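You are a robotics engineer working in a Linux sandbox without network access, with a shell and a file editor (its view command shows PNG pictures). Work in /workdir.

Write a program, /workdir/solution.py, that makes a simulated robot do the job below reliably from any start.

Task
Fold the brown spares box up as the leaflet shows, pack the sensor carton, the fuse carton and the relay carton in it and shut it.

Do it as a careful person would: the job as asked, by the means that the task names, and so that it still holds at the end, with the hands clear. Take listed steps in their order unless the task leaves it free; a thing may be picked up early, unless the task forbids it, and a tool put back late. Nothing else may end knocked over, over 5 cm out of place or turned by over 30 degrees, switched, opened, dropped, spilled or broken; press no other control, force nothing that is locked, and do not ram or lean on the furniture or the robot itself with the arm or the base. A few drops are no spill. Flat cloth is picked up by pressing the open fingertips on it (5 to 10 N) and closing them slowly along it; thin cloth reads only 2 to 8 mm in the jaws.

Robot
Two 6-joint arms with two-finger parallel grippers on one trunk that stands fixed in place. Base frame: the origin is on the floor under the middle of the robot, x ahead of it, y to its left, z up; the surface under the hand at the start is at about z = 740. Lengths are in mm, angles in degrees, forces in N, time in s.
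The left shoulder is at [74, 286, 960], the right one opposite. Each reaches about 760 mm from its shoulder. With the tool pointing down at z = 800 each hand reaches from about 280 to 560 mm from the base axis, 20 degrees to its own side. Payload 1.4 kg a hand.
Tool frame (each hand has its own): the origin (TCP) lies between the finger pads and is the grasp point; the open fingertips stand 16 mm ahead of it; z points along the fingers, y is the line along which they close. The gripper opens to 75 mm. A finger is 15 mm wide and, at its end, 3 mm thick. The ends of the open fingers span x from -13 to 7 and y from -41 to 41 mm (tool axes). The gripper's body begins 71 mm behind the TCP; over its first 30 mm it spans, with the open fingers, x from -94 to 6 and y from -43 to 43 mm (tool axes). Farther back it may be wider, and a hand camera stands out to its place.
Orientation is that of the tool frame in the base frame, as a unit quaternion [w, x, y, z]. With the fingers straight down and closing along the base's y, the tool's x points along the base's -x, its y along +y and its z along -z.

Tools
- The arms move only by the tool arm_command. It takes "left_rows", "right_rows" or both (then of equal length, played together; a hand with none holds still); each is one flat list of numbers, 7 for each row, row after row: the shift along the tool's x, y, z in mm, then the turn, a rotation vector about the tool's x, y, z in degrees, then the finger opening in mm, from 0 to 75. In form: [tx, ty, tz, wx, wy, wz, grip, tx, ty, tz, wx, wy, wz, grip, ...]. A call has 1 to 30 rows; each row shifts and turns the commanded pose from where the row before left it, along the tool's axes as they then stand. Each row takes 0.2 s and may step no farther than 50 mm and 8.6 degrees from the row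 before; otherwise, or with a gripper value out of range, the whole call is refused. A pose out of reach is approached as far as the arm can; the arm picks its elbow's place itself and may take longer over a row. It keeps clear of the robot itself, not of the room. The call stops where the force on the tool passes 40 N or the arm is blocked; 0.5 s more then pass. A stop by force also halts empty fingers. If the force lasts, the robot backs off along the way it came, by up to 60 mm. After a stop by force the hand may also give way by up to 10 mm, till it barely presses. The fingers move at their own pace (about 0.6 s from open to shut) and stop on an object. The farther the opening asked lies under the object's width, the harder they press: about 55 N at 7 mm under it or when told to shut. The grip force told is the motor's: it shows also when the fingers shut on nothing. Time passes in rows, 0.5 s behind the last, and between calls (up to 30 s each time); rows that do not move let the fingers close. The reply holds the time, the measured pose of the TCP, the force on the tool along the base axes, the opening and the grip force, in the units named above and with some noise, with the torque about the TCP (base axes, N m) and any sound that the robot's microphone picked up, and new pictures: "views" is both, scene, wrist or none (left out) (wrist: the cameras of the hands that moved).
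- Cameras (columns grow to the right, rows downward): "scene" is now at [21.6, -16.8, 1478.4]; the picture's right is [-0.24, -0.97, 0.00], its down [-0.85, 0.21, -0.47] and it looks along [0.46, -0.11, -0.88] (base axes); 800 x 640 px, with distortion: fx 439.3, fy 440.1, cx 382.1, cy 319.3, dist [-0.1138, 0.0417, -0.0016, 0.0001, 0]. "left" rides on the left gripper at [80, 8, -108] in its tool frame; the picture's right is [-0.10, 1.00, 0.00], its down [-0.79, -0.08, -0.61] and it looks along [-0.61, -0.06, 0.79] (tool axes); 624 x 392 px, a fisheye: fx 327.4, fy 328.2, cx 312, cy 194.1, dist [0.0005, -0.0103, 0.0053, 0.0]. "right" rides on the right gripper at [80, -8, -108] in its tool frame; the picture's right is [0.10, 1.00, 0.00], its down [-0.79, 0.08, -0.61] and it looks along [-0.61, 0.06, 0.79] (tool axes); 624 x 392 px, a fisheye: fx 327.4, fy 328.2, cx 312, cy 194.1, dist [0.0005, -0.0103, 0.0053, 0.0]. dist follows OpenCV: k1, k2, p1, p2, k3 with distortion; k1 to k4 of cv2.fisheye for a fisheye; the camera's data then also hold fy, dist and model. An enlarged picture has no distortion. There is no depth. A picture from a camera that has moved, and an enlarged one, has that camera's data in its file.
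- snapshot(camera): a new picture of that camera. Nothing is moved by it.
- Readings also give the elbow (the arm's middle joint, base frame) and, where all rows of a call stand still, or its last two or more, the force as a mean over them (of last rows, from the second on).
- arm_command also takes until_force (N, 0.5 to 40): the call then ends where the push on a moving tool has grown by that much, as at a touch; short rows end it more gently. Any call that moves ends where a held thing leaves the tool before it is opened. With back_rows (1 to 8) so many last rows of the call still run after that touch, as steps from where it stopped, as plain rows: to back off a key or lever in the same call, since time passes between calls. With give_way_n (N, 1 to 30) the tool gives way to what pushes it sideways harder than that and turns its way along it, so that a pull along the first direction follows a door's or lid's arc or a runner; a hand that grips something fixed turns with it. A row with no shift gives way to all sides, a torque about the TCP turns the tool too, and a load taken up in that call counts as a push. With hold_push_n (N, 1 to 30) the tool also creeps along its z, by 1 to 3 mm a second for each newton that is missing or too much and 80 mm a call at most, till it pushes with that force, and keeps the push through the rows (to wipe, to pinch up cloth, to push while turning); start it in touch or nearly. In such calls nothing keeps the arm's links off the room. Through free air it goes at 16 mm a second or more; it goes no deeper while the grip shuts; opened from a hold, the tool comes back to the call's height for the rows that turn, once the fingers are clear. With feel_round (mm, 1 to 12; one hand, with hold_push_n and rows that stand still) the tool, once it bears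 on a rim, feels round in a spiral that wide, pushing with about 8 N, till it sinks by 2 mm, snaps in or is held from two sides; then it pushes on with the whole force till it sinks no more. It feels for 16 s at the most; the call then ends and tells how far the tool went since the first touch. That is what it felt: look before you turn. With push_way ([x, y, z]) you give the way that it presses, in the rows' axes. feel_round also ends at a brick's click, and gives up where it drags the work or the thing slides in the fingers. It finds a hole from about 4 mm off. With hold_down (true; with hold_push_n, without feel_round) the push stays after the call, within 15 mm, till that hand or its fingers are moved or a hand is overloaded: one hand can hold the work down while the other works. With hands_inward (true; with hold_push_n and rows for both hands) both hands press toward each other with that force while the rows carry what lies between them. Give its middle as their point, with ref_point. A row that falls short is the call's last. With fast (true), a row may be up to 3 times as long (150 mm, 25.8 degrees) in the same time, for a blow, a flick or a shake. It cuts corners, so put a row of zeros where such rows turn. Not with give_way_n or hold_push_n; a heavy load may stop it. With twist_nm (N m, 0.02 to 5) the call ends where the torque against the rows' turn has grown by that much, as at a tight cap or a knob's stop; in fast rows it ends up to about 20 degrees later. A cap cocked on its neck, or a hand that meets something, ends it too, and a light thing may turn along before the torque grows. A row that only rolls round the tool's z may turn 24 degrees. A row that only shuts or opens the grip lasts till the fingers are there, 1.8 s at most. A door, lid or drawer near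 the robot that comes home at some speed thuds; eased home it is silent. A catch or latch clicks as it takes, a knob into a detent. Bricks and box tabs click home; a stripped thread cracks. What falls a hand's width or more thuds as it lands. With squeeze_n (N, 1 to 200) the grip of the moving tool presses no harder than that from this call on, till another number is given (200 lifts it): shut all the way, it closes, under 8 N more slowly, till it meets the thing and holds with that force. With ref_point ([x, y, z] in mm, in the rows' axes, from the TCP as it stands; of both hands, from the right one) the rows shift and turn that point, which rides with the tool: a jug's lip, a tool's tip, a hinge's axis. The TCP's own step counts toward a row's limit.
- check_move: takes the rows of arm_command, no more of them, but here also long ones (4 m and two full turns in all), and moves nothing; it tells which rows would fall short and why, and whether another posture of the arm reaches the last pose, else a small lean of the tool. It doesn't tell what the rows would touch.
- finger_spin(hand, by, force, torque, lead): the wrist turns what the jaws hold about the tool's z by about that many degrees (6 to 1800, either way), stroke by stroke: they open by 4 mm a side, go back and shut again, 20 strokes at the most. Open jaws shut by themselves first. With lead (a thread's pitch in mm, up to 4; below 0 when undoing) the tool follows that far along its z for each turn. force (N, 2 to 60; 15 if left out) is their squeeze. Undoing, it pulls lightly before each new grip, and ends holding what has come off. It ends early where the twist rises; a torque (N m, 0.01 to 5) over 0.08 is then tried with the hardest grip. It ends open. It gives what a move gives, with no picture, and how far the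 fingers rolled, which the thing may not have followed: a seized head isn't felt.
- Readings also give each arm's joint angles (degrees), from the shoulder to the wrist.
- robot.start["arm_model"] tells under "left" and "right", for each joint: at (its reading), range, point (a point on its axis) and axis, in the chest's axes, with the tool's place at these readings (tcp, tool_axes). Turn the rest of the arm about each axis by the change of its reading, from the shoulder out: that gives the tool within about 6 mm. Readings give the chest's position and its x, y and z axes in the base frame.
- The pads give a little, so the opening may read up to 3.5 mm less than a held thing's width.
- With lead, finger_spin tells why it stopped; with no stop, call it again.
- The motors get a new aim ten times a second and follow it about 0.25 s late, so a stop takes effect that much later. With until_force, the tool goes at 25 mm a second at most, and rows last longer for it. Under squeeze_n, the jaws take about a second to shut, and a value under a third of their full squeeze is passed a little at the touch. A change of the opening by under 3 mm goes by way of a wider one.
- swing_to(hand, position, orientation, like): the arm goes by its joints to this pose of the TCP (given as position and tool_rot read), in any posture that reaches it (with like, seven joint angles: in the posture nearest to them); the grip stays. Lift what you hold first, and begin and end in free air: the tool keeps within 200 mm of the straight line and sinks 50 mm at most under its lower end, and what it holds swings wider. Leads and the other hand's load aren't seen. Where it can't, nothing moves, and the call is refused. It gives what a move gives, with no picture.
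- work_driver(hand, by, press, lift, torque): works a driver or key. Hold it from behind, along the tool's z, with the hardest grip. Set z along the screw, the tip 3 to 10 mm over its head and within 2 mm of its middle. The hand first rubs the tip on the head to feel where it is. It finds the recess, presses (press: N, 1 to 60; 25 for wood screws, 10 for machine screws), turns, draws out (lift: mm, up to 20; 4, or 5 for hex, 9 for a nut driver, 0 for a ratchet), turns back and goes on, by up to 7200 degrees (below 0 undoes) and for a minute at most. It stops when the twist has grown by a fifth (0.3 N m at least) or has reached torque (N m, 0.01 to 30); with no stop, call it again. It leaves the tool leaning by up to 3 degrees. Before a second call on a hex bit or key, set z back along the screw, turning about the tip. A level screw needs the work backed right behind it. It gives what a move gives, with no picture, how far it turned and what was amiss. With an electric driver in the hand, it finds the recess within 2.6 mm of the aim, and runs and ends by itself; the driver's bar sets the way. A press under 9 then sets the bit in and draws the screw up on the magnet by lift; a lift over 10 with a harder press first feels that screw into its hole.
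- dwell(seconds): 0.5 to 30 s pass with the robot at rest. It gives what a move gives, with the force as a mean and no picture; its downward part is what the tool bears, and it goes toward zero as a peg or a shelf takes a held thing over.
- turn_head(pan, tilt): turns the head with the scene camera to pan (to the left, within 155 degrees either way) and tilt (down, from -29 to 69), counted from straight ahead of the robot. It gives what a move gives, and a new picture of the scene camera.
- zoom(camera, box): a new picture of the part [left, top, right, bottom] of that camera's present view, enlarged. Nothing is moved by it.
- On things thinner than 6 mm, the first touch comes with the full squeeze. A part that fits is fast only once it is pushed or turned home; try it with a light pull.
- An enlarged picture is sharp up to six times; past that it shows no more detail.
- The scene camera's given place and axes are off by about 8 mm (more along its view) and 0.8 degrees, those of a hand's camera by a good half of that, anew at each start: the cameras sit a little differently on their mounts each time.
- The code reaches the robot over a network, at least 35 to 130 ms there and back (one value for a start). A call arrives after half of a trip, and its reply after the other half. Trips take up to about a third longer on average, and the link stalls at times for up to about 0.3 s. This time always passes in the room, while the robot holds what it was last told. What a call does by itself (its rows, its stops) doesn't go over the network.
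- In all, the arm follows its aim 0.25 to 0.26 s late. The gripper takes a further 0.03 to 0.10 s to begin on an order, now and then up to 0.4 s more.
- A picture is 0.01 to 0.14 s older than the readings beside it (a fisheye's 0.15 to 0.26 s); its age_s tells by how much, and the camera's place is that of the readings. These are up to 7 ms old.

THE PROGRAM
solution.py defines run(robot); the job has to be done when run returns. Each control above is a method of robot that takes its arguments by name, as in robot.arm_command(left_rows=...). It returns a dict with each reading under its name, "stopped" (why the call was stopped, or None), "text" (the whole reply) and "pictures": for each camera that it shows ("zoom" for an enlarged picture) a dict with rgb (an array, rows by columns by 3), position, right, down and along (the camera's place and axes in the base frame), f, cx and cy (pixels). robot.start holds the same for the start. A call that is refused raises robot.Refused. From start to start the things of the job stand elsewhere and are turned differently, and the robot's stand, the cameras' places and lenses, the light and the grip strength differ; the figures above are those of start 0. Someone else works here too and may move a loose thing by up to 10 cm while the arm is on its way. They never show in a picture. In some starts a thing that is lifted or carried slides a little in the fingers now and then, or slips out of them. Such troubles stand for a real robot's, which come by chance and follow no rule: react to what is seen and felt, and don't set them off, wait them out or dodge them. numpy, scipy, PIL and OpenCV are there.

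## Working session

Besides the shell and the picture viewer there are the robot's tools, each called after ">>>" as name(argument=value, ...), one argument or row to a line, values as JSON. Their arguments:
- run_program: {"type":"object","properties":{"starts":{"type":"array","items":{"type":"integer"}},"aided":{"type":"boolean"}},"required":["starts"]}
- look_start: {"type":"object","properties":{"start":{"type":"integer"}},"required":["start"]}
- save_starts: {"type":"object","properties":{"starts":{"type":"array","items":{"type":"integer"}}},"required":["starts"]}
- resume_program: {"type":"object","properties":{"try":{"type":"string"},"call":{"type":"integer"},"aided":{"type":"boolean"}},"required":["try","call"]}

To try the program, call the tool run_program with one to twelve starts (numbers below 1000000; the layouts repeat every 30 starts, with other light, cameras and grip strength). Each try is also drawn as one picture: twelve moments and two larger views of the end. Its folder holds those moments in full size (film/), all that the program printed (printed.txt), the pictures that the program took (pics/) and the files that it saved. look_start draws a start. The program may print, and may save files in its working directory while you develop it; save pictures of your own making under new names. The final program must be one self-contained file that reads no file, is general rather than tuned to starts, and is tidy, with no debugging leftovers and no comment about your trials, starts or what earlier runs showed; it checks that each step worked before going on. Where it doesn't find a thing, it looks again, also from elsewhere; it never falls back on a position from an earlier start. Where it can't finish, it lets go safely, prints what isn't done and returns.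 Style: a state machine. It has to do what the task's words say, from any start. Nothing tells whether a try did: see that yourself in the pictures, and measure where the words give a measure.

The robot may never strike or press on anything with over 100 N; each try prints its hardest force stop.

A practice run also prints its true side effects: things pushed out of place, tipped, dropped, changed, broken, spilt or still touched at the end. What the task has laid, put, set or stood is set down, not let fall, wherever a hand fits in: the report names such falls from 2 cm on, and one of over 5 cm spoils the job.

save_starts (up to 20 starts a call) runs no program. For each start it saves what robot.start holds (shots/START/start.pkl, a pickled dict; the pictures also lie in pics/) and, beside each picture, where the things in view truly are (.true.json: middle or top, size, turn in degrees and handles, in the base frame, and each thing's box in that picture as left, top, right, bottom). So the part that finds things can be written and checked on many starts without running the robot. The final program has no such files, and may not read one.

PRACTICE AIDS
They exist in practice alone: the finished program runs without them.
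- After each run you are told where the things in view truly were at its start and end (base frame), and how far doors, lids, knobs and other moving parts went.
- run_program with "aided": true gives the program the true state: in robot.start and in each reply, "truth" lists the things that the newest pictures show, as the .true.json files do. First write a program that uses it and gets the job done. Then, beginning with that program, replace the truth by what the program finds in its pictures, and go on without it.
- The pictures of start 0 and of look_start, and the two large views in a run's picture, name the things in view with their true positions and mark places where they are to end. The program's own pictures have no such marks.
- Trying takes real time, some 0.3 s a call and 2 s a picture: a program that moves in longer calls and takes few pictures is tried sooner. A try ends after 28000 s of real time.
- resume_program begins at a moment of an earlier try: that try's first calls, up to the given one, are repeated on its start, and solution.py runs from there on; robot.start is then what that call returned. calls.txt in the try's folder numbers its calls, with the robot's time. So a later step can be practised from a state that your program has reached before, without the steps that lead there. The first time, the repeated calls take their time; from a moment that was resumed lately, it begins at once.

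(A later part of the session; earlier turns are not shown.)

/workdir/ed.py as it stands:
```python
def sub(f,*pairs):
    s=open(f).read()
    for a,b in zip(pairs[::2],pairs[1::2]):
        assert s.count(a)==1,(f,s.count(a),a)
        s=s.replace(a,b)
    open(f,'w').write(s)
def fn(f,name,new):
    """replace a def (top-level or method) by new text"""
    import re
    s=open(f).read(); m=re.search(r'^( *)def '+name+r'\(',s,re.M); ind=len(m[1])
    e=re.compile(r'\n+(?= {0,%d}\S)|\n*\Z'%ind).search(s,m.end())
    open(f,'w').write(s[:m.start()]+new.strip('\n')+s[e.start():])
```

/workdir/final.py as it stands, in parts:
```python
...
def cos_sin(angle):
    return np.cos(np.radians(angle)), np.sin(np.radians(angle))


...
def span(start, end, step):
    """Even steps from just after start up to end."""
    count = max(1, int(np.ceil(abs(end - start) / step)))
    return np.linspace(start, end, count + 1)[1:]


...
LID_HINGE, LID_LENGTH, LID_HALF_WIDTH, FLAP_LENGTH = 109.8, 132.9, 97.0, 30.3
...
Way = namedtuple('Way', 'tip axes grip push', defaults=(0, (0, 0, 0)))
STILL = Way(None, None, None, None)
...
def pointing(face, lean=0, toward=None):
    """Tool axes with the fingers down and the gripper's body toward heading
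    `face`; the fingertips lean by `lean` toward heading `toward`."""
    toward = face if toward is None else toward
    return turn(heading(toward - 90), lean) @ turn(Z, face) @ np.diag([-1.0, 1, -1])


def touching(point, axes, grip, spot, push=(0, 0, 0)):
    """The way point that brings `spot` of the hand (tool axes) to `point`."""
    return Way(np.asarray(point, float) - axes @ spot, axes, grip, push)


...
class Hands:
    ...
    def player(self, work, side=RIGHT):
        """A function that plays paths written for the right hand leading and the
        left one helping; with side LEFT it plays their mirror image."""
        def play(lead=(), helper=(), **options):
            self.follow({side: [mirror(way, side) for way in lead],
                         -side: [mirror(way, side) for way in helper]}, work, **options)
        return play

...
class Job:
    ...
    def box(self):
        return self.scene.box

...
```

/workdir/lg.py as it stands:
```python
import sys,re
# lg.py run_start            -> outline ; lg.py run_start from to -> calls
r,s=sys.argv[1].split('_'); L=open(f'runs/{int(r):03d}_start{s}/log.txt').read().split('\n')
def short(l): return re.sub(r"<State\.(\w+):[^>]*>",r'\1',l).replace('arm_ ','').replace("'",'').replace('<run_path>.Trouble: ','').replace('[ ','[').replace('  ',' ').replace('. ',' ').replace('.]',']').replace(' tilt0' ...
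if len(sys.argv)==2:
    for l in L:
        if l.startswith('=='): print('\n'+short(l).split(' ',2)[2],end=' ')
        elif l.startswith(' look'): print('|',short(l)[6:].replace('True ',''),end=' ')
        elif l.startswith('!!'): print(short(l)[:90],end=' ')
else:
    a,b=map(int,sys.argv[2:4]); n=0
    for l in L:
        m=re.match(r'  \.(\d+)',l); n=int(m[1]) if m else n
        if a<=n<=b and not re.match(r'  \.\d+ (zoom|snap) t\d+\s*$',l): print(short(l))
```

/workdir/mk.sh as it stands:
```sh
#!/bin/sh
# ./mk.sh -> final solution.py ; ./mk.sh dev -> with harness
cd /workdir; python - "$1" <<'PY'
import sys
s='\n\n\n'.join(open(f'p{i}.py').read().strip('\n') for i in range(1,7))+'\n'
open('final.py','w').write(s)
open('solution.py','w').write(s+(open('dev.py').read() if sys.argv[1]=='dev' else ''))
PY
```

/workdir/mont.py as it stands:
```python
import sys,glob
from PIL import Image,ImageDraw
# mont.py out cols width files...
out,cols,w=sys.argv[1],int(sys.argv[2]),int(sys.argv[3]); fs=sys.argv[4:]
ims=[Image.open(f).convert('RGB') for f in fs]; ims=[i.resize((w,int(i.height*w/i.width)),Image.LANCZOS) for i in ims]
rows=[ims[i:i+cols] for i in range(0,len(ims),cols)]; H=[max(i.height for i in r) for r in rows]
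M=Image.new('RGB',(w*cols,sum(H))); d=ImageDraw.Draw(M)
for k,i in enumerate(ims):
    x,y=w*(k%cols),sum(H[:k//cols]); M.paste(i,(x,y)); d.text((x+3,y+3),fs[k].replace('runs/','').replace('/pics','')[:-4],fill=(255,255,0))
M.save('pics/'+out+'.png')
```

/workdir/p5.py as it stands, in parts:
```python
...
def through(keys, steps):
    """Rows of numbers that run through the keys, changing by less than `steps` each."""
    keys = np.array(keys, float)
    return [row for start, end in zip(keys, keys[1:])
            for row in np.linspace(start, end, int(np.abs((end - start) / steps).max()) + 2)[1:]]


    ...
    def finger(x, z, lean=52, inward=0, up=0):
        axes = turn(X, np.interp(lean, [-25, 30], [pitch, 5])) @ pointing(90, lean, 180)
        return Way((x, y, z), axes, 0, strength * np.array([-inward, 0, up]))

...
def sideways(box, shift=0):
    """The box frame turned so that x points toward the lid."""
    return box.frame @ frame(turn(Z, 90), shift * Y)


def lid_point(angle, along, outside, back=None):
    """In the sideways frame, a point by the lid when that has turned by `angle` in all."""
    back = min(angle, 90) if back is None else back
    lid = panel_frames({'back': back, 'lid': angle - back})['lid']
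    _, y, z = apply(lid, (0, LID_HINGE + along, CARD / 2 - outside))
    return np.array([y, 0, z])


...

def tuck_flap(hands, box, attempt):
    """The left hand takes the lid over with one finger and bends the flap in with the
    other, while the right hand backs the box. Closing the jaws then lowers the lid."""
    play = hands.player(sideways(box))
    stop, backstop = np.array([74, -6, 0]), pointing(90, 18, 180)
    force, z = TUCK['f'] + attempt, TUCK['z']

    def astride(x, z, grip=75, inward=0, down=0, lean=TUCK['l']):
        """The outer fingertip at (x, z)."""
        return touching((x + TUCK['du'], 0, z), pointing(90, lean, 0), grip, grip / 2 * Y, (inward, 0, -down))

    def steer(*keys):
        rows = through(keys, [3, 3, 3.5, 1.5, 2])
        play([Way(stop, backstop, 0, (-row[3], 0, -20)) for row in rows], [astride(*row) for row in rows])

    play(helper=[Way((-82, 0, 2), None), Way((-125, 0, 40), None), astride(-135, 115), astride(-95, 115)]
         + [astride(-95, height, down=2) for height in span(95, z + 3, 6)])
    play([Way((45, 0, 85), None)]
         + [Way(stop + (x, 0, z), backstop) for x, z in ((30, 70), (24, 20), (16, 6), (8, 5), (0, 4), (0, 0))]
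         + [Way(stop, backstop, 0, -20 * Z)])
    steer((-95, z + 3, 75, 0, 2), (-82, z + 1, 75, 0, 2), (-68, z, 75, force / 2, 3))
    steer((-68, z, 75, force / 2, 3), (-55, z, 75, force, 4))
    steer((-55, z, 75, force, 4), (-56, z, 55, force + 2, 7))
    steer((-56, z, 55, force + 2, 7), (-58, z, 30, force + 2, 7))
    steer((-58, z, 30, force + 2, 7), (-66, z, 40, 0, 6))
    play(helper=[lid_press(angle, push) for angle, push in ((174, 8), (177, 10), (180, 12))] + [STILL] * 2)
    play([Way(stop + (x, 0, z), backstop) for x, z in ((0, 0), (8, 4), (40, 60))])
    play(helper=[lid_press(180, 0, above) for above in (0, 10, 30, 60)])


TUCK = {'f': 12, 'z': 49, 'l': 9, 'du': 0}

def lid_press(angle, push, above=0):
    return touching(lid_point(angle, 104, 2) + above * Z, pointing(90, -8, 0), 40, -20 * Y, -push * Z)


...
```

>>> resume_program(
  try="071_start32",
  call=218,
  aided=true,
)

```text
start 32: the program ran to its end; ended at 734 s after 19 calls; force stops 1, the hardest at 40 N; side effects: spares box lid is still touched; picture: runs/073_start32/film.png
truly, at the start (base frame, mm): brown spares box middle [403.0, -2.0, 741.0], turned 2.0 degrees; sensor carton middle [341.0, 378.0, 752.0], turned -14.0 degrees; brown spares box inside top [403.0, 0.0, 743.0], turned 2.0 degrees; fuse carton middle [317.0, -222.0, 750.0], turned 34.0 degrees; relay carton middle [570.0, -187.0, 753.0], turned -65.0 degrees; brown spares box inner wall middle [407.0, -137.0, 741.0], turned to 0.0 degrees (shut 90.0, open 0.0); brown spares box wall top middle [407.0, -115.0, 741.0], turned to -0.0 degrees (shut 90.0, open 0.0); brown spares box front wall middle [406.0, -93.0, 741.0], turned to -0.0 degrees (shut 90.0, open 0.0); brown spares box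 left front ear middle [286.0, -97.0, 741.0], turned to 0.0 degrees (shut 90.0, open 0.0); brown spares box left back ear middle [280.0, 84.0, 741.0], turned to 0.0 degrees (shut 90.0, open 0.0); brown spares box left lid wing middle [287.0, 173.0, 741.0], turned to 0.0 degrees (shut 90.0, open 0.0); brown spares box back wall middle [400.0, 89.0, 741.0], turned to -0.0 degrees (shut 90.0, open 0.0); brown spares box lid middle [398.0, 174.0, 741.0], turned to 0.0 degrees (shut 90.0, open 0.0); brown spares box left side middle [283.0, -6.0, 741.0], turned to 0.0 degrees (shut 90.0, open 0.0); brown spares box right front ear middle [526.0, -90.0, 741.0], turned to 0.0 degrees (shut 90.0, open 0.0); brown spares box lid flap middle [395.0, 255.0, 741.0], turned to 0.0 degrees (shut 90.0, open 0.0)
truly, at the end (base frame, mm): brown spares box middle [370.0, -5.0, 741.0], turned -178.0 degrees; sensor carton middle [431.0, 4.0, 755.0], turned -177.0 degrees; brown spares box inside top [370.0, -6.0, 743.0], turned -178.0 degrees; fuse carton middle [370.0, -5.0, 753.0], turned 1.0 degrees; relay carton middle [312.0, -5.0, 756.0], turned -176.0 degrees; brown spares box lid flap middle [370.0, 1.0, 886.0], turned to 57.9 degrees (shut 90.0, open 0.0); brown spares box lid middle [372.0, -52.0, 832.0], turned to 54.4 degrees (shut 90.0, open 0.0); brown spares box wall top middle [367.0, 64.0, 780.0], turned to 89.5 degrees (shut 90.0, open 0.0); brown spares box left lid wing middle [466.0, -35.0, 826.0], turned to 99.5 degrees (shut 90.0, open 0.0); brown spares box right lid wing middle [277.0, -42.0, 826.0], turned to 100.1 degrees (shut 90.0, open 0.0); brown spares box back wall middle [373.0, -83.0, 760.0], turned to 70.0 degrees (shut 90.0, open 0.0); brown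 spares box inner wall middle [368.0, 60.0, 761.0], turned to 89.4 degrees (shut 90.0, open 0.0); brown spares box front wall middle [367.0, 67.0, 761.0], turned to 89.2 degrees (shut 90.0, open 0.0); brown spares box right back ear middle [294.0, -76.0, 760.0], turned to 88.7 degrees (shut 90.0, open 0.0); brown spares box left side middle [471.0, -1.0, 761.0], turned to 91.1 degrees (shut 90.0, open 0.0); brown spares box right side middle [269.0, -8.0, 761.0], turned to 91.8 degrees (shut 90.0, open 0.0)
truly, parts that move: brown spares box inner wall turns from 90 (shut) to 0 (open) degrees: 0 at the start, 0 to 89.4 on the way, 89.4 at the end; brown spares box wall top turns from 90 (shut) to 0 (open) degrees: -0 at the start, -0 to 89.7 on the way, 89.5 at the end; brown spares box front wall turns from 90 (shut) to 0 (open) degrees: -0 at the start, -0 to 89.2 on the way, 89.2 at the end; brown spares box left front ear turns from 90 (shut) to 0 (open) degrees: 0 at the start, 0 to 0 on the way, 0 at the end; brown spares box left back ear turns from 90 (shut) to 0 (open) degrees: 0 at the start, 0 to 90.1 on the way, 89.2 at the end; brown spares box left lid wing turns from 90 (shut) to 0 (open) degrees: 0 at the start, 0 to 99.9 on the way, 99.5 at the end; brown spares box back wall turns from 90 (shut) to 0 (open) degrees: -0 at the start, -0 to 90.7 on the way, 70 at the end; brown spares box lid turns from 90 (shut) to 0 (open) degrees: 0 at the start, 0 to 76.3 on the way, 54.4 at the end
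Trouble while shutting the lid: stopped in row 14 (right hand): the force on the tool passed its limit at 40 N (the readings are from after the stop); the commanded pose is now the measured one
Trouble while shutting the lid: a hand fell short of its way
Not done: shutting the lid
SHUT t734 {'clear': 2, 'slide': 2, '(wing, 1)': 2, '(wing, -1)': 2, 'shut': 2, '(trouble, <State.SHUT: shutting the lid>)': 2}
```

```bash
cd /workdir && python lg.py 73_32 223 260 | sed -E 's/ [sfr]\[[0-9]+, [^]]*\]//g'
```

```text
 .223 t689 r[3 12 71] e[3 -5 3] F[0 0 5] g0/42 l[4 -84 -2] e[4 -4 -2] F[-2 -4 14] g0/45 L=56 box[374 -12 -87]
 .224 t694 r[5 23 65] e[5 6 -3] F[0 4 4] g0/43 l[-3 -89 52] e[-3 -31 -6] F[-2 -4 2] g75/0 BW=84 L=72 LF=100 box[373 -28 -86]
 .225 t698 r[4 86 46] e[-2 12 46] F[-2 0 3] g0/0 l[0 -78 47] e[0 -20 -11] F[0 -1 0] g75/0 !stopped in row 14 (right hand):  40 N  BW=89 L=67 LF=77 box[371 
!! TROUBLE stopped in row 14 (right hand):  40 N 
 .226 t700 r[5 101 105] e[1 2 -5] F[1 -1 -3] g20/0 l[-3 -81 106] e[-3 0 -4] F[1 0 -2] g75/0 LBE=88 BW=60 L=40 LF=55 box[369 -34 -87]
== SHUT (trouble, SHUT) 0 t700 ck218
 .227 t702 r[24 168 221] e[-4 0 0] F[0 0 -3] g0/44 l[9 -155 218] e[-4 -1 -2] F[1 0 -2] g0/44 RBE=88 BW=50 L=36
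 look True 0.98 [385 -36 -88] [16 -2 -1] BW=50/50 L=36/36 LF=51/55
== SHUT shut 1 t702 ck226
 .229 t709 r[-2 140 142] e[-2 -2 0] F[0 -1 1] g0/45 l[5 -79 -2] e[5 1 -2] F[1 -3 14] g0/45 
 .230 t716 r[1 14 72] e[1 -3 4] F[0 0 3] g0/44 l[5 -79 -2] e[5 1 -2] F[1 -4 14] g0/45 BW=86 L=65 box[369 -35 -88]
 .231 t717 r[0 16 65] e[0 -1 -3] F[0 -1 3] g0/45 l[5 -79 -2] e[5 1 -2] F[1 -4 14] g0/44 BW=89 L=67
 .232 t722 r[2 17 61] e[2 0 -7] F[0 1 2] g0/44 l[2 -57 59] e[2 1 2] F[0 0 3] g75/0 BW=90 L=76
 .233 t726 r[6 78 -3] e[0 4 -3] F[4 3 21] g0/45 l[1 -57 59] e[1 1 1] F[0 0 4] g75/0 LBE=90 RBE=90
 .234 t729 r[6 77 -2] e[0 3 -2] F[1 7 20] g0/44 l[1 -26 62] e[1 5 7] F[5 -9 2] g75/0 BW=85 LF=67 box[369 -38 -87]
 .235 t730 r[7 75 -1] e[1 1 -1] F[-2 11 20] g0/44 l[1 -9 62] e[1 9 7] F[5 -8 1] g75/0 !left hand OOR: row 4 (row 4: the arm would meet the other arm; short by 6.0 mm and 1.0 degrees) L=73 LF=102
!! TROUBLE a hand fell short of its way
 .236 t733 r[1 88 108] e[-5 1 -2] F[1 -1 -2] g20/0 l[-3 -34 105] e[-3 -10 -5] F[1 1 -3] g75/0 BW=72 L=55 LF=58 box[370 -5 -88]
 .237 swin t734 
== SHUT (trouble, SHUT) 1 t734 ck226
```

```bash
cd /workdir && cat > /tmp/e.py <<'EOF'
from ed import *
sub('p5.py',"Way((-125, 0, 40), None), astride(-135, 115), astride(-95, 115)]","Way((-125, 0, 40), None), astride(-120, 135, 0), astride(-95, 125)]",
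"stop, backstop = np.array([74, -6, 0]), pointing(90, 18, 180)","stop, backstop = np.array([73, -6, 0]), pointing(90, 30, 180)",
"(-row[3], 0, -20)","(-0.6 * row[3], 0, -22)","+ [Way(stop, backstop, 0, -20 * Z)])","+ [Way(stop, backstop, 0, -22 * Z)])")
EOF
PYTHONPATH=. python /tmp/e.py; sed -i 's/"tmax":700/"tmax":680/' cfg.json; ./mk.sh dev; cat > l.sh <<'EOF'
#!/bin/sh
cd /workdir; python lg.py "$@" | sed -E 's/ [sfr]\[[0-9]+, [^]]*\]//g'
EOF
chmod +x l.sh
```

```text
(no output)
```

>>> resume_program(
  try="071_start32",
  call=218,
  aided=true,
)

```text
start 32: the program ran to its end; ended at 709 s after 12 calls; force stops 0; side effects: spares box lid is still touched; picture: runs/074_start32/film.png
truly, at the start (base frame, mm): brown spares box middle [403.0, -2.0, 741.0], turned 2.0 degrees; sensor carton middle [341.0, 378.0, 752.0], turned -14.0 degrees; brown spares box inside top [403.0, 0.0, 743.0], turned 2.0 degrees; fuse carton middle [317.0, -222.0, 750.0], turned 34.0 degrees; relay carton middle [570.0, -187.0, 753.0], turned -65.0 degrees; brown spares box inner wall middle [407.0, -137.0, 741.0], turned to 0.0 degrees (shut 90.0, open 0.0); brown spares box wall top middle [407.0, -115.0, 741.0], turned to -0.0 degrees (shut 90.0, open 0.0); brown spares box front wall middle [406.0, -93.0, 741.0], turned to -0.0 degrees (shut 90.0, open 0.0); brown spares box left front ear middle [286.0, -97.0, 741.0], turned to 0.0 degrees (shut 90.0, open 0.0); brown spares box left back ear middle [280.0, 84.0, 741.0], turned to 0.0 degrees (shut 90.0, open 0.0); brown spares box left lid wing middle [287.0, 173.0, 741.0], turned to 0.0 degrees (shut 90.0, open 0.0); brown spares box back wall middle [400.0, 89.0, 741.0], turned to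 -0.0 degrees (shut 90.0, open 0.0); brown spares box lid middle [398.0, 174.0, 741.0], turned to 0.0 degrees (shut 90.0, open 0.0); brown spares box left side middle [283.0, -6.0, 741.0], turned to 0.0 degrees (shut 90.0, open 0.0); brown spares box right front ear middle [526.0, -90.0, 741.0], turned to 0.0 degrees (shut 90.0, open 0.0); brown spares box lid flap middle [395.0, 255.0, 741.0], turned to 0.0 degrees (shut 90.0, open 0.0)
truly, at the end (base frame, mm): brown spares box middle [375.0, 6.0, 741.0], turned -178.0 degrees; sensor carton middle [436.0, 13.0, 755.0], turned -178.0 degrees; brown spares box inside top [375.0, 5.0, 743.0], turned -178.0 degrees; fuse carton middle [375.0, 5.0, 753.0], turned 1.0 degrees; relay carton middle [317.0, 6.0, 756.0], turned -177.0 degrees; brown spares box lid flap middle [376.0, -17.0, 895.0], turned to 78.6 degrees (shut 90.0, open 0.0); brown spares box lid middle [378.0, -57.0, 837.0], turned to 50.8 degrees (shut 90.0, open 0.0); brown spares box left lid wing middle [472.0, -40.0, 834.0], turned to 99.5 degrees (shut 90.0, open 0.0); brown spares box right lid wing middle [283.0, -47.0, 833.0], turned to 100.1 degrees (shut 90.0, open 0.0); brown spares box back wall middle [378.0, -74.0, 758.0], turned to 61.9 degrees (shut 90.0, open 0.0); brown spares box wall top middle [372.0, 75.0, 780.0], turned to 89.5 degrees (shut 90.0, open 0.0); brown spares box right back ear middle [299.0, -65.0, 760.0], turned to 88.4 degrees (shut 90.0, open 0.0); brown spares box left back ear middle [457.0, -59.0, 760.0], turned to 87.9 degrees (shut 90.0, open 0.0); brown spares box inner wall middle [373.0, 71.0, 761.0], turned to 89.4 degrees (shut 90.0, open 0.0); brown spares box front wall middle [372.0, 78.0, 761.0],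 turned to 89.2 degrees (shut 90.0, open 0.0); brown spares box left side middle [476.0, 10.0, 761.0], turned to 91.1 degrees (shut 90.0, open 0.0)
truly, parts that move: brown spares box inner wall turns from 90 (shut) to 0 (open) degrees: 0 at the start, 0 to 89.4 on the way, 89.4 at the end; brown spares box wall top turns from 90 (shut) to 0 (open) degrees: -0 at the start, -0 to 89.7 on the way, 89.5 at the end; brown spares box front wall turns from 90 (shut) to 0 (open) degrees: -0 at the start, -0 to 89.2 on the way, 89.2 at the end; brown spares box left front ear turns from 90 (shut) to 0 (open) degrees: 0 at the start, 0 to 0 on the way, 0 at the end; brown spares box left back ear turns from 90 (shut) to 0 (open) degrees: 0 at the start, 0 to 90.1 on the way, 87.9 at the end; brown spares box left lid wing turns from 90 (shut) to 0 (open) degrees: 0 at the start, 0 to 99.9 on the way, 99.5 at the end; brown spares box back wall turns from 90 (shut) to 0 (open) degrees: -0 at the start, -0 to 90.7 on the way, 61.9 at the end; brown spares box lid turns from 90 (shut) to 0 (open) degrees: 0 at the start, 0 to 80.2 on the way, 50.8 at the end
Trouble while shutting the lid: stopped in row 8 (left hand): the held thing left the tool; the commanded pose is now the measured one
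Not done: shutting the lid
SHUT t709 {'clear': 2, 'slide': 2, '(wing, 1)': 2, '(wing, -1)': 2}
```

```bash
cd /workdir && ./l.sh 74_32 223 260
```

```text
 .223 t688 r[3 12 71] e[3 -5 3] F[0 0 5] g0/43 l[4 -84 -2] e[4 -4 -2] F[0 -4 14] g0/45 L=56
 .224 t693 r[4 13 66] e[4 -4 -2] F[0 0 3] g0/43 l[3 -61 59] e[3 -3 1] F[-1 -1 3] g75/0 L=75 box[374 -12 -86]
 .225 t697 r[6 73 -3] e[0 0 -3] F[1 2 21] g0/42 l[3 -60 58] e[3 -2 1] F[0 -1 4] g75/0 
 .226 t700 r[6 72 -3] e[0 -1 -3] F[2 6 21] g0/42 l[3 -37 59] e[3 -6 4] F[4 -10 5] g75/0 BW=85 L=80 LF=50 box[374 -22 -86]
 .227 t702 r[6 71 -3] e[0 -2 -3] F[1 10 20] g0/43 l[1 -10 59] e[1 8 4] F[4 -8 2] g75/0 L=76 LF=107 box[375 -22 -86]
 .228 t703 r[6 71 -3] e[0 -2 -3] F[3 10 20] g0/42 l[0 -9 64] e[0 20 10] F[-4 -1 5] g56/5 LF=127 box[375 -22 -87] tilt1
 .229 t706 r[5 71 -2] e[-1 -2 -2] F[0 2 3] g0/42 l[-4 8 91] e[-4 51 40] F[1 -2 1] g30/2 !stopped in row 8 (left hand): the held thing left the tool; the commanded pose is now the measured one BW=74 L=65 LF=145 s[438, -14, 755, -88
!! TROUBLE stopped in row 8 (left hand): the held thing left the tool; the commanded pose is now the measured one
 .230 t709 r[3 87 110] e[-3 -4 0] F[0 -1 -3] g20/0 l[-5 -5 131] e[-2 1 3] F[1 0 -4] g50/0 LBE=88 BW=62 L=51 LF=79 box[375  6 -88]
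== SHUT (trouble, SHUT) 0 t709 ck218
```

```bash
cd /workdir && cat > /tmp/e.py <<'EOF'
from ed import *
fn('p5.py','tuck_flap','''def tuck_flap(hands, box, attempt):
    """The left hand takes the lid over with one finger, bends the flap in with the
    other and then bears down on the lid, while the right hand backs the box."""
    play = hands.player(sideways(box))
    stop, backstop = np.array([70, -6, 0]), pointing(90, 30, 180)
    force = TUCK['f'] + attempt

    def astride(x, z, lean=9, inward=0, down=0, grip=75):
        """The outer fingertip at (x, z)."""
        return touching((x + TUCK['du'], 0, z + TUCK['dz']), pointing(90, lean + TUCK['dl'], 0), grip, grip / 2 * Y, (inward, 0, -down))

    def steer(*keys):
        rows = through(keys, [3, 2, 1, 1.5, 1.5])
        play([Way(stop, backstop, 0, (-0.6 * row[3], 0, -22)) for row in rows], [astride(*row) for row in rows])

    play(helper=[Way((-82, 0, 2), None), Way((-125, 0, 40), None), astride(-120, 135, grip=0), astride(-95, 125)]
         + [astride(-95, z, down=2) for z in span(95, 51, 6)])
    play([Way((45, 0, 85), None)]
         + [Way(stop + (x, 0, z), backstop) for x, z in ((32, 70), (26, 20), (18, 6), (9, 5), (0, 4), (0, 0))]
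         + [Way(stop, backstop, 0, -22 * Z)])
    steer((-95, 51, 9, 0, 2), (-82, 49, 10, 0, 2), (-68, 48, 10, force / 2, 3), (-55, 47, 9, force, 4))
    steer((-55, 47, 9, force, 4), (-57, 46, 3, force + 1, 10))
    steer((-57, 46, 3, force + 1, 10), (-62, 46, -2, force / 2, 15))
    steer((-62, 46, -2, force / 2, 15), (-68, 48, -5, 0, 15))
    play([Way(stop + (x, 0, z), backstop) for x, z in ((0, 0), (8, 4), (40, 60))])
    play(helper=[astride(-68, z, -5) for z in (48, 58, 78, 110)])
''')
sub('p5.py',"TUCK = {'f': 12, 'z': 49, 'l': 9, 'du': 0}","TUCK = {'f': 10, 'dz': 0, 'dl': 0, 'du': 0}")
EOF
PYTHONPATH=. python /tmp/e.py; sed -i 's/"tmax":680/"tmax":722/' cfg.json; ./mk.sh dev
```

```text
(no output)
```

>>> resume_program(
  try="071_start32",
  call=218,
  aided=true,
)

```text
start 32: the program ran to its end; ended at 739 s after 25 calls; force stops 0; side effects: none; picture: runs/075_start32/film.png
truly, at the start (base frame, mm): brown spares box middle [403.0, -2.0, 741.0], turned 2.0 degrees; sensor carton middle [341.0, 378.0, 752.0], turned -14.0 degrees; brown spares box inside top [403.0, 0.0, 743.0], turned 2.0 degrees; fuse carton middle [317.0, -222.0, 750.0], turned 34.0 degrees; relay carton middle [570.0, -187.0, 753.0], turned -65.0 degrees; brown spares box inner wall middle [407.0, -137.0, 741.0], turned to 0.0 degrees (shut 90.0, open 0.0); brown spares box wall top middle [407.0, -115.0, 741.0], turned to -0.0 degrees (shut 90.0, open 0.0); brown spares box front wall middle [406.0, -93.0, 741.0], turned to -0.0 degrees (shut 90.0, open 0.0); brown spares box left front ear middle [286.0, -97.0, 741.0], turned to 0.0 degrees (shut 90.0, open 0.0); brown spares box left back ear middle [280.0, 84.0, 741.0], turned to 0.0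 degrees (shut 90.0, open 0.0); brown spares box left lid wing middle [287.0, 173.0, 741.0], turned to 0.0 degrees (shut 90.0, open 0.0); brown spares box back wall middle [400.0, 89.0, 741.0], turned to -0.0 degrees (shut 90.0, open 0.0); brown spares box lid middle [398.0, 174.0, 741.0], turned to 0.0 degrees (shut 90.0, open 0.0); brown spares box left side middle [283.0, -6.0, 741.0], turned to 0.0 degrees (shut 90.0, open 0.0); brown spares box right front ear middle [526.0, -90.0, 741.0], turned to 0.0 degrees (shut 90.0, open 0.0); brown spares box lid flap middle [395.0, 255.0, 741.0], turned to 0.0 degrees (shut 90.0, open 0.0)
truly, at the end (base frame, mm): brown spares box middle [326.0, 215.0, 741.0], turned 180.0 degrees; sensor carton middle [387.0, 235.0, 755.0], turned 180.0 degrees; brown spares box inside top [326.0, 214.0, 743.0], turned 180.0 degrees; fuse carton middle [328.0, 243.0, 753.0], turned 0.0 degrees; relay carton middle [268.0, 248.0, 756.0], turned 180.0 degrees; brown spares box wall top middle [326.0, 284.0, 780.0], turned to 89.5 degrees (shut 90.0, open 0.0); brown spares box inner wall middle [326.0, 280.0, 761.0], turned to 89.4 degrees (shut 90.0, open 0.0); brown spares box front wall middle [326.0, 287.0, 761.0], turned to 89.2 degrees (shut 90.0, open 0.0); brown spares box right side middle [225.0, 216.0, 761.0], turned to 91.8 degrees (shut 90.0, open 0.0); brown spares box lid flap middle [326.0, 109.0, 906.0], turned to 69.5 degrees (shut 90.0, open 0.0); brown spares box right lid wing middle [231.0, 120.0, 838.0], turned to 100.1 degrees (shut 90.0, open 0.0); brown spares box lid middle [326.0, 106.0, 833.0], turned to 38.6 degrees (shut 90.0, open 0.0); brown spares box right back ear middle [246.0, 146.0, 760.0], turned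 to 87.5 degrees (shut 90.0, open 0.0); brown spares box left side middle [427.0, 215.0, 761.0], turned to 91.1 degrees (shut 90.0, open 0.0); brown spares box back wall middle [326.0, 130.0, 755.0], turned to 43.0 degrees (shut 90.0, open 0.0); brown spares box left lid wing middle [420.0, 119.0, 838.0], turned to 99.6 degrees (shut 90.0, open 0.0)
truly, parts that move: brown spares box inner wall turns from 90 (shut) to 0 (open) degrees: 0 at the start, 0 to 89.4 on the way, 89.4 at the end; brown spares box wall top turns from 90 (shut) to 0 (open) degrees: -0 at the start, -0 to 89.7 on the way, 89.5 at the end; brown spares box front wall turns from 90 (shut) to 0 (open) degrees: -0 at the start, -0 to 89.2 on the way, 89.2 at the end; brown spares box left front ear turns from 90 (shut) to 0 (open) degrees: 0 at the start, 0 to 0 on the way, 0 at the end; brown spares box left back ear turns from 90 (shut) to 0 (open) degrees: 0 at the start, 0 to 90.1 on the way, 86.8 at the end; brown spares box left lid wing turns from 90 (shut) to 0 (open) degrees: 0 at the start, 0 to 99.9 on the way, 99.6 at the end; brown spares box back wall turns from 90 (shut) to 0 (open) degrees: -0 at the start, -0 to 90.7 on the way, 43 at the end; brown spares box lid turns from 90 (shut) to 0 (open) degrees: 0 at the start, 0 to 77.2 on the way, 38.6 at the end
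Trouble while shutting the lid: a hand fell short of its way
Trouble while letting go: a hand fell short of its way
Not done: shutting the lid
SHUT t739 {'clear': 2, 'slide': 2, '(wing, 1)': 2, '(wing, -1)': 2, '(carry, <State.SHUT: shutting the lid>)': 2}
```

```bash
cd /workdir && ./l.sh 75_32 223 260
```

```text
 .223 t688 r[2 12 71] e[2 -5 3] F[0 0 5] g0/45 l[4 -83 -2] e[4 -3 -2] F[0 -4 14] g0/44 L=56
 .224 t693 r[3 13 65] e[3 -4 -3] F[-1 0 2] g0/45 l[2 -61 58] e[2 -3 1] F[0 -1 4] g75/0 L=76 box[374 -13 -86]
 .225 t697 r[5 69 -3] e[-1 -1 -3] F[2 3 20] g0/44 l[2 -61 57] e[2 -3 0] F[-1 0 4] g75/0 
 .226 t701 r[6 68 -3] e[0 -2 -3] F[1 8 20] g0/44 l[1 -18 63] e[1 0 10] F[5 -10 5] g75/0 BW=84 LF=92 box[374 -19 -87] tilt4
 .227 t703 r[6 68 -3] e[0 -2 -3] F[2 9 19] g0/44 l[2 -7 58] e[2 13 10] F[5 -12 10] g75/0 LF=117 box[374 -19 -87] tilt1
 .228 t705 r[6 69 -3] e[0 -1 -3] F[0 6 20] g0/44 l[1 -8 58] e[1 17 14] F[4 -10 15] g75/0 LF=119 box[374 -19 -87] tilt2
 .229 t706 r[6 69 -3] e[0 -1 -3] F[0 5 21] g0/44 l[1 -10 60] e[1 21 15] F[2 -5 16] g75/0 L=73 box[374 -19 -87]
 .230 t708 r[3 105 60] e[-3 -5 0] F[1 -1 -2] g0/44 l[1 -10 60] e[1 21 15] F[2 -5 16] g75/0 
 .231 t710 l[-1 -23 102] e[-1 7 -5] F[0 0 -2] g75/0 BW=76 L=59 LF=70 box[375 -11 -87]
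 .232 dwel t714 box[375 -10 -87]
 .233 t716 r[23 169 220] e[-5 1 0] F[1 0 -2] g0/45 l[8 -161 218] e[-5 -6 -3] F[-6 1 1] g30/58 LBE=87 RBE=88 BW=45 L=33 LF=104 box[364 155 -89] tilt32
 .234 zoom t716 box[363 157 -90] tilt32
 look False -1.00 [390 -24 -87] [ 27 -180  3] BW=55/44 L=45/33 LF=50/105
 .235 t722 r[166 313 201] e[1 -1 1] F[-4 0 1] g75/0 l[130 -376 199] e[-2 0 -1] F[-4 0 2] g75/0 BW=43 L=39 LF=70 box[326 215 -90]
 look True 0.98 [342 214 -90] [16 -1 -0] BW=46/43 L=35/39 LF=62/70
== SHUT (carry, SHUT) 1 t722 ck232
 .238 t726 l[13 -91 197] e[0 -5 -3] F[3 1 -3] g0/44 
 .239 t733 r[-9 -86 185] e[-9 -18 167] F[0 4 9] g40/0 !right hand OOR: row 30 (row 30: the arm would meet the other arm; short by 13.0 mm and 0.0 degrees) 
 .240 t734 r[-9 -86 185] e[-9 -18 167] F[2 3 9] g40/0 !right hand OOR: row 1 (row 1: the arm would meet the other arm; short by 23.0 mm and 1.0 degrees) 
!! TROUBLE a hand fell short of its way
 .241 t736 r[-1 -67 125] e[-9 1 15] F[1 2 -2] g22/0 l[9 -97 214] e[-4 3 -6] F[2 2 -2] g20/0 !right hand OOR: row 4 (row 4: the arm is stretched; short by 11.0 mm and 0.0 degrees) 
 .242 t738 r[10 -70 168] e[-7 -2 18] F[-1 -2 -1] g42/0 l[13 -106 225] e[0 7 5] F[0 0 1] g40/0 
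 .243 swin t739 
== SHUT (trouble, SHUT) 0 t739 ck232
```

```bash
cd /workdir && sed -n 155,168p e7_066.py; cat > /tmp/e.py <<'EOF'
from ed import *
fn('p5.py','tuck_flap','''def tuck_flap(hands, box, attempt):
    """The left hand takes the lid over with one finger. The other bends the flap by
    its edge, then steers it in by its face, while the right hand backs the box."""
    play = hands.player(sideways(box))
    stop, backstop = np.array([71, -6, 0]), pointing(90, 21, 180)
    force = TUCK['f'] + attempt
    err = np.array([TUCK['du'], 0, TUCK['dz']])

    def by_edge(x, z, inward=0, down=0, grip=75):
        return touching(err + (x, 0, z), pointing(90, 10, 0), grip, grip / 2 * Y, (inward, 0, -down))

    def by_face(angle, flap, inward, down):
        (cos, sin), on_lid = cos_sin(flap), lid_point(angle, 96, 2)
        gap = on_lid - lid_point(angle, LID_LENGTH + 21 * cos + 1.5 * sin, 1.5 * cos - 21 * sin)
        grip, lean = np.linalg.norm(gap), np.degrees(np.arctan2(gap[2], gap[0]))
        return touching(err + on_lid, pointing(90, lean, 0), grip, -grip / 2 * Y, (inward, 0, -down))

    def steer(hold, steps, *keys):
        rows = through(keys, [*steps, 1.5, 1.5])
        play([Way(stop, backstop, 0, (-0.6 * row[2], 0, -22)) for row in rows], [hold(*row) for row in rows])

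    play(helper=[Way((-82, 0, 2), None), Way((-125, 0, 40), None), by_edge(-120, 135, grip=0), by_edge(-95, 125)]
         + [by_edge(-95, z, down=2) for z in span(95, 51, 6)])
    play([Way((45, 0, 85), None)]
         + [Way(stop + (x, 0, z), backstop) for x, z in ((32, 70), (26, 20), (18, 6), (9, 5), (0, 4), (0, 0))]
         + [Way(stop, backstop, 0, -22 * Z)])
    steer(by_edge, (3, 2), (-95, 51, 0, 2), (-82, 49, 0, 2), (-55, 48, 10, 4))
    steer(by_edge, (5, 2), (-55, 48, 10, 4), (-80, 52, 0, 2), (-88, 58, 0, 2))
    steer(by_face, (1, 4), (160, 40, 0, 2), (160, 56, 0, 2))
    steer(by_face, (1, 4), (160, 56, 0, 2), (160, 102, force, 4))
    steer(by_face, (1, 4), (160, 102, force, 4), (166, 102, force, 4))
    steer(by_face, (1, 4), (166, 102, force, 4), (171, 102, force, 5))
    steer(by_face, (1, 6), (171, 102, force, 5), (172, 90, force / 3, 6), (173, 55, 0, 8))
    play(helper=[lid_press(angle, push) for angle, push in ((174, 8), (177, 11), (180, 14))] + [STILL] * 2)
    play([Way(stop + (x, 0, z), backstop) for x, z in ((0, 0), (8, 4), (40, 60))])
    play(helper=[lid_press(180, 0, above) for above in (0, 10, 30, 60)])
''')
sub('p5.py',"TUCK = {'f': 10,","TUCK = {'f': 12.5,")
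EOF
PYTHONPATH=. python /tmp/e.py; sed -i 's/"tmax":722/"tmax":700/' cfg.json; ./mk.sh dev
```

```text
def guide(b):
    b.frame(); sideways(b); K=ori(90,18,180); Q=np.array([80,-12,0.])
    def G(a,lf,F=(0,0),up=0,wide=0,r=21):
        c,n=cs(lf); i=lidpt(a,100,2); o=lidpt(a,133+r*c+1.5*n,1.5*c-r*n); d=i-o; g=np.linalg.norm(d)+wide
        return at(i+[0,0,up],ori(90,np.degrees(np.arctan2(d[2],d[0])),0),g,(0,-g/2,0),[F[0],0,F[1]])
    go(b,1,None,[([-82,0,2],None,0),([-125,0,40],None,0),([-115,0,115],ori(90,15,0),0),G(160,50,up=40,wide=12),G(160,50,up=15,wide=12),G(160,50,(0,-1),up=7,wide=12),G(160,50,(0,-3),wide=12)],tag='over',views='both')
    go(b,1,[([45,0,85],None,0),([105,-12,70],K,0),(Q+[18,0,20],K,0),(Q+[12,0,6],K,0),(Q+[6,0,5],K,0),(Q+[0,0,4],K,0),(Q,K,0),(Q,K,0,[0,0,-20])],[STILL],tag='back',views='both')
    go(b,1,[STILL]*3+[(Q,K,0,[-14*u,0,-20]) for u in span(0,1,.07)],[G(160,50,(0,-3),wide=w) for w in (8,4,0)]+[G(160+3*u,50+55*u,(16*u,-3-2*u)) for u in span(0,1,.07)],tag='push',views='both')
    go(b,1,[STILL],[G(a,105,(16,-5)) for a in span(163,172,1)],tag='in',views='both')
    go(b,1,[(Q,K,0,[-14*u,0,-20]) for u in span(1,0,.2)],[G(172,105,(16*u,-5),wide=8*(1-u)) for u in span(1,0,.2)],tag='free',views='both')
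    def Dn(a,F,up=0): return at(lidpt(a,104,2)+[0,0,up],ori(90,-8,0),40,(0,-20,0),[0,0,-F])
    go(b,1,[STILL],[Dn(174,6),Dn(177,10),Dn(180,14),Dn(180,20),STILL,STILL],tag='down',views='both'); print(b.last.get('heard'))
    go(b,1,[(Q,K,0),(Q+[8,0,4],K,0),(Q+[40,0,60],K,0)],[STILL],tag='off',views='both')
    go(b,1,None,[Dn(180,0),Dn(180,0,10),Dn(180,0,30),Dn(180,0,60),([-110,0,120],ori(90,20,0),0)],tag=None); look(b); b.r.dwell(seconds=20); look(b)
```

>>> resume_program(
  try="071_start32",
  call=218,
  aided=true,
)

```text
start 32: the program ran to its end; ended at 710 s after 11 calls; force stops 0; side effects: spares box lid is still touched; picture: runs/076_start32/film.png
truly, at the start (base frame, mm): brown spares box middle [403.0, -2.0, 741.0], turned 2.0 degrees; sensor carton middle [341.0, 378.0, 752.0], turned -14.0 degrees; brown spares box inside top [403.0, 0.0, 743.0], turned 2.0 degrees; fuse carton middle [317.0, -222.0, 750.0], turned 34.0 degrees; relay carton middle [570.0, -187.0, 753.0], turned -65.0 degrees; brown spares box inner wall middle [407.0, -137.0, 741.0], turned to 0.0 degrees (shut 90.0, open 0.0); brown spares box wall top middle [407.0, -115.0, 741.0], turned to -0.0 degrees (shut 90.0, open 0.0); brown spares box front wall middle [406.0, -93.0, 741.0], turned to -0.0 degrees (shut 90.0, open 0.0); brown spares box left front ear middle [286.0, -97.0, 741.0], turned to 0.0 degrees (shut 90.0, open 0.0); brown spares box left back ear middle [280.0, 84.0, 741.0], turned to 0.0 degrees (shut 90.0, open 0.0); brown spares box left lid wing middle [287.0, 173.0, 741.0], turned to 0.0 degrees (shut 90.0, open 0.0); brown spares box back wall middle [400.0, 89.0, 741.0], turned to -0.0 degrees (shut 90.0, open 0.0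); brown spares box lid middle [398.0, 174.0, 741.0], turned to 0.0 degrees (shut 90.0, open 0.0); brown spares box left side middle [283.0, -6.0, 741.0], turned to 0.0 degrees (shut 90.0, open 0.0); brown spares box right front ear middle [526.0, -90.0, 741.0], turned to 0.0 degrees (shut 90.0, open 0.0); brown spares box lid flap middle [395.0, 255.0, 741.0], turned to 0.0 degrees (shut 90.0, open 0.0)
truly, at the end (base frame, mm): brown spares box middle [376.0, 12.0, 741.0], turned -177.0 degrees; sensor carton middle [437.0, 20.0, 755.0], turned -177.0 degrees; brown spares box inside top [376.0, 10.0, 743.0], turned -177.0 degrees; fuse carton middle [376.0, 10.0, 753.0], turned 2.0 degrees; relay carton middle [318.0, 8.0, 756.0], turned -176.0 degrees; brown spares box lid flap middle [377.0, -17.0, 903.0], turned to 57.0 degrees (shut 90.0, open 0.0); brown spares box lid middle [379.0, -55.0, 837.0], turned to 49.5 degrees (shut 90.0, open 0.0); brown spares box right lid wing middle [284.0, -46.0, 835.0], turned to 100.1 degrees (shut 90.0, open 0.0); brown spares box left lid wing middle [473.0, -36.0, 835.0], turned to 99.6 degrees (shut 90.0, open 0.0); brown spares box back wall middle [380.0, -69.0, 758.0], turned to 60.9 degrees (shut 90.0, open 0.0); brown spares box wall top middle [372.0, 80.0, 780.0], turned to 89.6 degrees (shut 90.0, open 0.0); brown spares box right back ear middle [300.0, -61.0, 760.0], turned to 88.3 degrees (shut 90.0, open 0.0); brown spares box inner wall middle [372.0, 76.0, 761.0], turned to 89.3 degrees (shut 90.0, open 0.0); brown spares box left back ear middle [459.0, -53.0, 760.0], turned to 87.9 degrees (shut 90.0, open 0.0); brown spares box front wall middle [372.0, 84.0, 761.0], turned to 89.2 degrees (shut 90.0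, open 0.0); brown spares box right side middle [275.0, 7.0, 761.0], turned to 91.8 degrees (shut 90.0, open 0.0)
truly, parts that move: brown spares box inner wall turns from 90 (shut) to 0 (open) degrees: 0 at the start, 0 to 89.3 on the way, 89.3 at the end; brown spares box wall top turns from 90 (shut) to 0 (open) degrees: -0 at the start, -0 to 89.7 on the way, 89.6 at the end; brown spares box front wall turns from 90 (shut) to 0 (open) degrees: -0 at the start, -0 to 89.2 on the way, 89.2 at the end; brown spares box left front ear turns from 90 (shut) to 0 (open) degrees: 0 at the start, 0 to 0 on the way, 0 at the end; brown spares box left back ear turns from 90 (shut) to 0 (open) degrees: 0 at the start, 0 to 90.1 on the way, 87.9 at the end; brown spares box left lid wing turns from 90 (shut) to 0 (open) degrees: 0 at the start, 0 to 99.9 on the way, 99.6 at the end; brown spares box back wall turns from 90 (shut) to 0 (open) degrees: -0 at the start, -0 to 90.7 on the way, 60.9 at the end; brown spares box lid turns from 90 (shut) to 0 (open) degrees: 0 at the start, 0 to 74.9 on the way, 49.5 at the end
Trouble while shutting the lid: stopped in row 7 (left hand): the held thing left the tool; the commanded pose is now the measured one
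Not done: shutting the lid
SHUT t710 {'clear': 2, 'slide': 2, '(wing, 1)': 2, '(wing, -1)': 2}
```

```bash
cd /workdir && ./l.sh 76_32 223 260
```

```text
 .223 t689 r[3 12 71] e[3 -5 3] F[0 0 5] g0/42 l[4 -84 -2] e[4 -4 -2] F[-1 -3 13] g0/45 L=56 box[374 -12 -87]
 .224 t694 r[4 13 66] e[4 -4 -2] F[-1 0 2] g0/43 l[2 -61 59] e[2 -3 2] F[0 0 4] g75/0 L=74 box[374 -13 -86]
 .225 t699 r[6 70 -2] e[0 -1 -2] F[3 2 23] g0/42 l[2 -61 58] e[2 -2 1] F[-1 -1 4] g75/0 
 .226 t702 r[6 69 -2] e[0 -2 -2] F[1 8 22] g0/42 l[2 -19 62] e[2 -1 8] F[4 -9 3] g75/1 BW=84 LF=94 box[374 -20 -86]
 .227 t705 r[6 70 -2] e[0 -1 -2] F[0 4 21] g0/43 l[0 -46 63] e[0 5 -2] F[-5 4 0] g75/0 BW=89 L=69 LF=61 box[373 -14 -87]
 .228 t708 r[5 69 -2] e[-1 -2 -2] F[-1 0 3] g0/42 l[-6 -15 92] e[-6 29 18] F[1 -1 2] g51/5 !stopped in row 7 (left hand): the held thing left the tool; the commanded pose is now the measured one BW=72 L=64 LF=109 s[439, 1, 755, -8
!! TROUBLE stopped in row 7 (left hand): the held thing left the tool; the commanded pose is now the measured one
 .229 t710 r[4 79 111] e[-1 -4 1] F[1 -1 -1] g20/0 l[-3 -18 132] e[2 3 0] F[1 1 -2] g74/0 LBE=88 BW=61 L=50 LF=57 box[376 12 -87]
== SHUT (trouble, SHUT) 0 t710 ck218
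```

```bash
cd /workdir && R=runs/076_start32; ls $R $R/film; tail -5 $R/calls.txt | cut -c1-1500; F=$(ls $R/pics/*_left.png | tail -5); G=$(ls $R/pics/*_right.png | tail -5); python mont.py a 5 400 $F $G
```

```text
runs/076_start32:
calls.txt
film
film.png
log.txt
look_220.pkl
pics
printed.txt
solution.py

runs/076_start32/film:
00_661s.png
01_671s.png
02_678s.png
03_685s.png
04_689s.png
05_694s.png
06_699s.png
07_702s.png
08_705s.png
09_708s.png
10_710s.png
11_710s.png
225 698.6 s arm_command
226 702.3 s arm_command
227 705.2 s arm_command
228 707.5 s arm_command
229 710.0 s arm_command
```

View /workdir/pics/a.png

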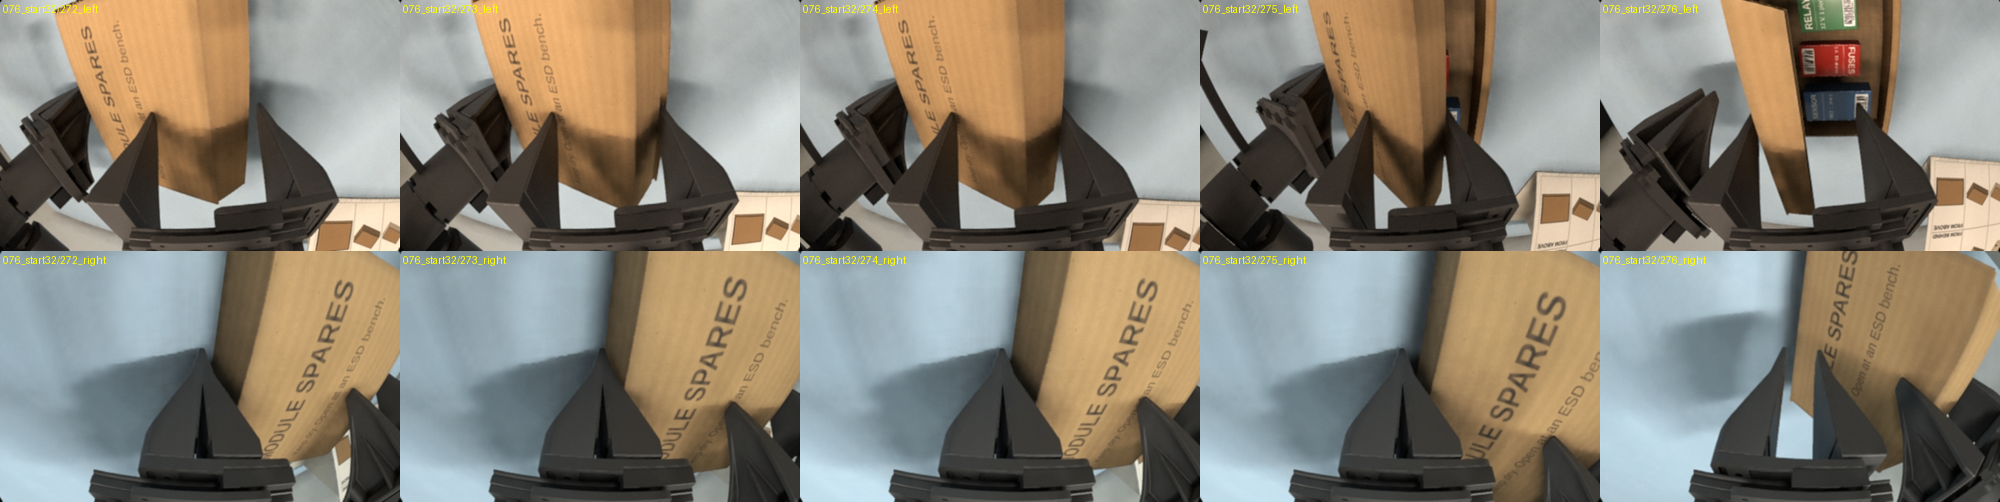

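```bash
cd /workdir
cat > /tmp/e.py <<'EOF'
from ed import *
fn('p5.py','tuck_flap','''def tuck_flap(hands, box, attempt):
    """The left hand takes the lid over with one finger and steers the flap behind
    the front wall with the other, while the right hand backs the box."""
    play = hands.player(sideways(box))
    stop, backstop = np.array([71, -6, 0]), pointing(90, 26, 180)
    rest, force, reach, grip = np.clip(box['flap'], 30, 75), TUCK['f'] + attempt, TUCK['r'], TUCK['g']
    err = np.array([TUCK['du'], 0, TUCK['dz']])

    def astride(angle, flap, inward=0, down=2, off=0, above=0):
        """One fingertip on the lid and the other on the flap, or `off` it."""
        cos, sin = cos_sin(flap)
        tip = lid_point(angle, LID_LENGTH + reach * cos + 1.5 * sin + off, 1.5 * cos - reach * sin, 90 - inward / 3)
        lean = angle - 180 + np.degrees(np.arcsin((reach * sin + 1.5 - 1.5 * cos) / grip))
        return touching(err + tip + above * Z, pointing(90, lean, 0), grip, grip / 2 * Y, (inward, 0, -down))

    def steer(*keys):
        rows = through(keys, [1, 4, 1.5, 1.5, 3])
        play([Way(stop, backstop, 0, (-0.6 * row[2], 0, -24)) for row in rows], [astride(*row) for row in rows])

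    play(helper=[Way((-82, 0, 2), None), Way((-125, 0, 40), None), Way((-120, 0, 135), pointing(90, 10, 0))]
         + [astride(160, rest, 0, 2, 8, above) for above in span(60, 0, 7)])
    play([Way((45, 0, 85), None)]
         + [Way(stop + (x, 0, z), backstop) for x, z in ((32, 70), (26, 20), (18, 6), (9, 5), (0, 4), (0, 0))]
         + [Way(stop, backstop, 0, -24 * Z)])
    steer((160, rest, 0, 2, 8), (160, rest, 0, 2, 0), (160, 75, force / 2, 3, 0))
    steer((160, 75, force / 2, 3, 0), (160, 104, force, 4, 0))
    steer((160, 104, force, 4, 0), (166, 104, force, 4, 0))
    steer((166, 104, force, 4, 0), (169.5, 104, force, 4, 0))
    steer((169.5, 104, force, 4, 0), (170, 92, 0, 3, 0), (170, 92, 0, 3, 12))
    play([Way(stop + (x, 0, z), backstop) for x, z in ((0, 0), (8, 4), (40, 60))])
    play(helper=[astride(170, 92, 0, 0, 14, above) for above in (0, 10, 30, 60)])
''')
sub('p5.py',"TUCK = {'f': 12.5,","TUCK = {'f': 14, 'r': 20, 'g': 62,")
EOF
PYTHONPATH=. python /tmp/e.py; sed -i 's/"tmax":700/"tmax":722/' cfg.json; ./mk.sh dev
```

```text
(no output)
```

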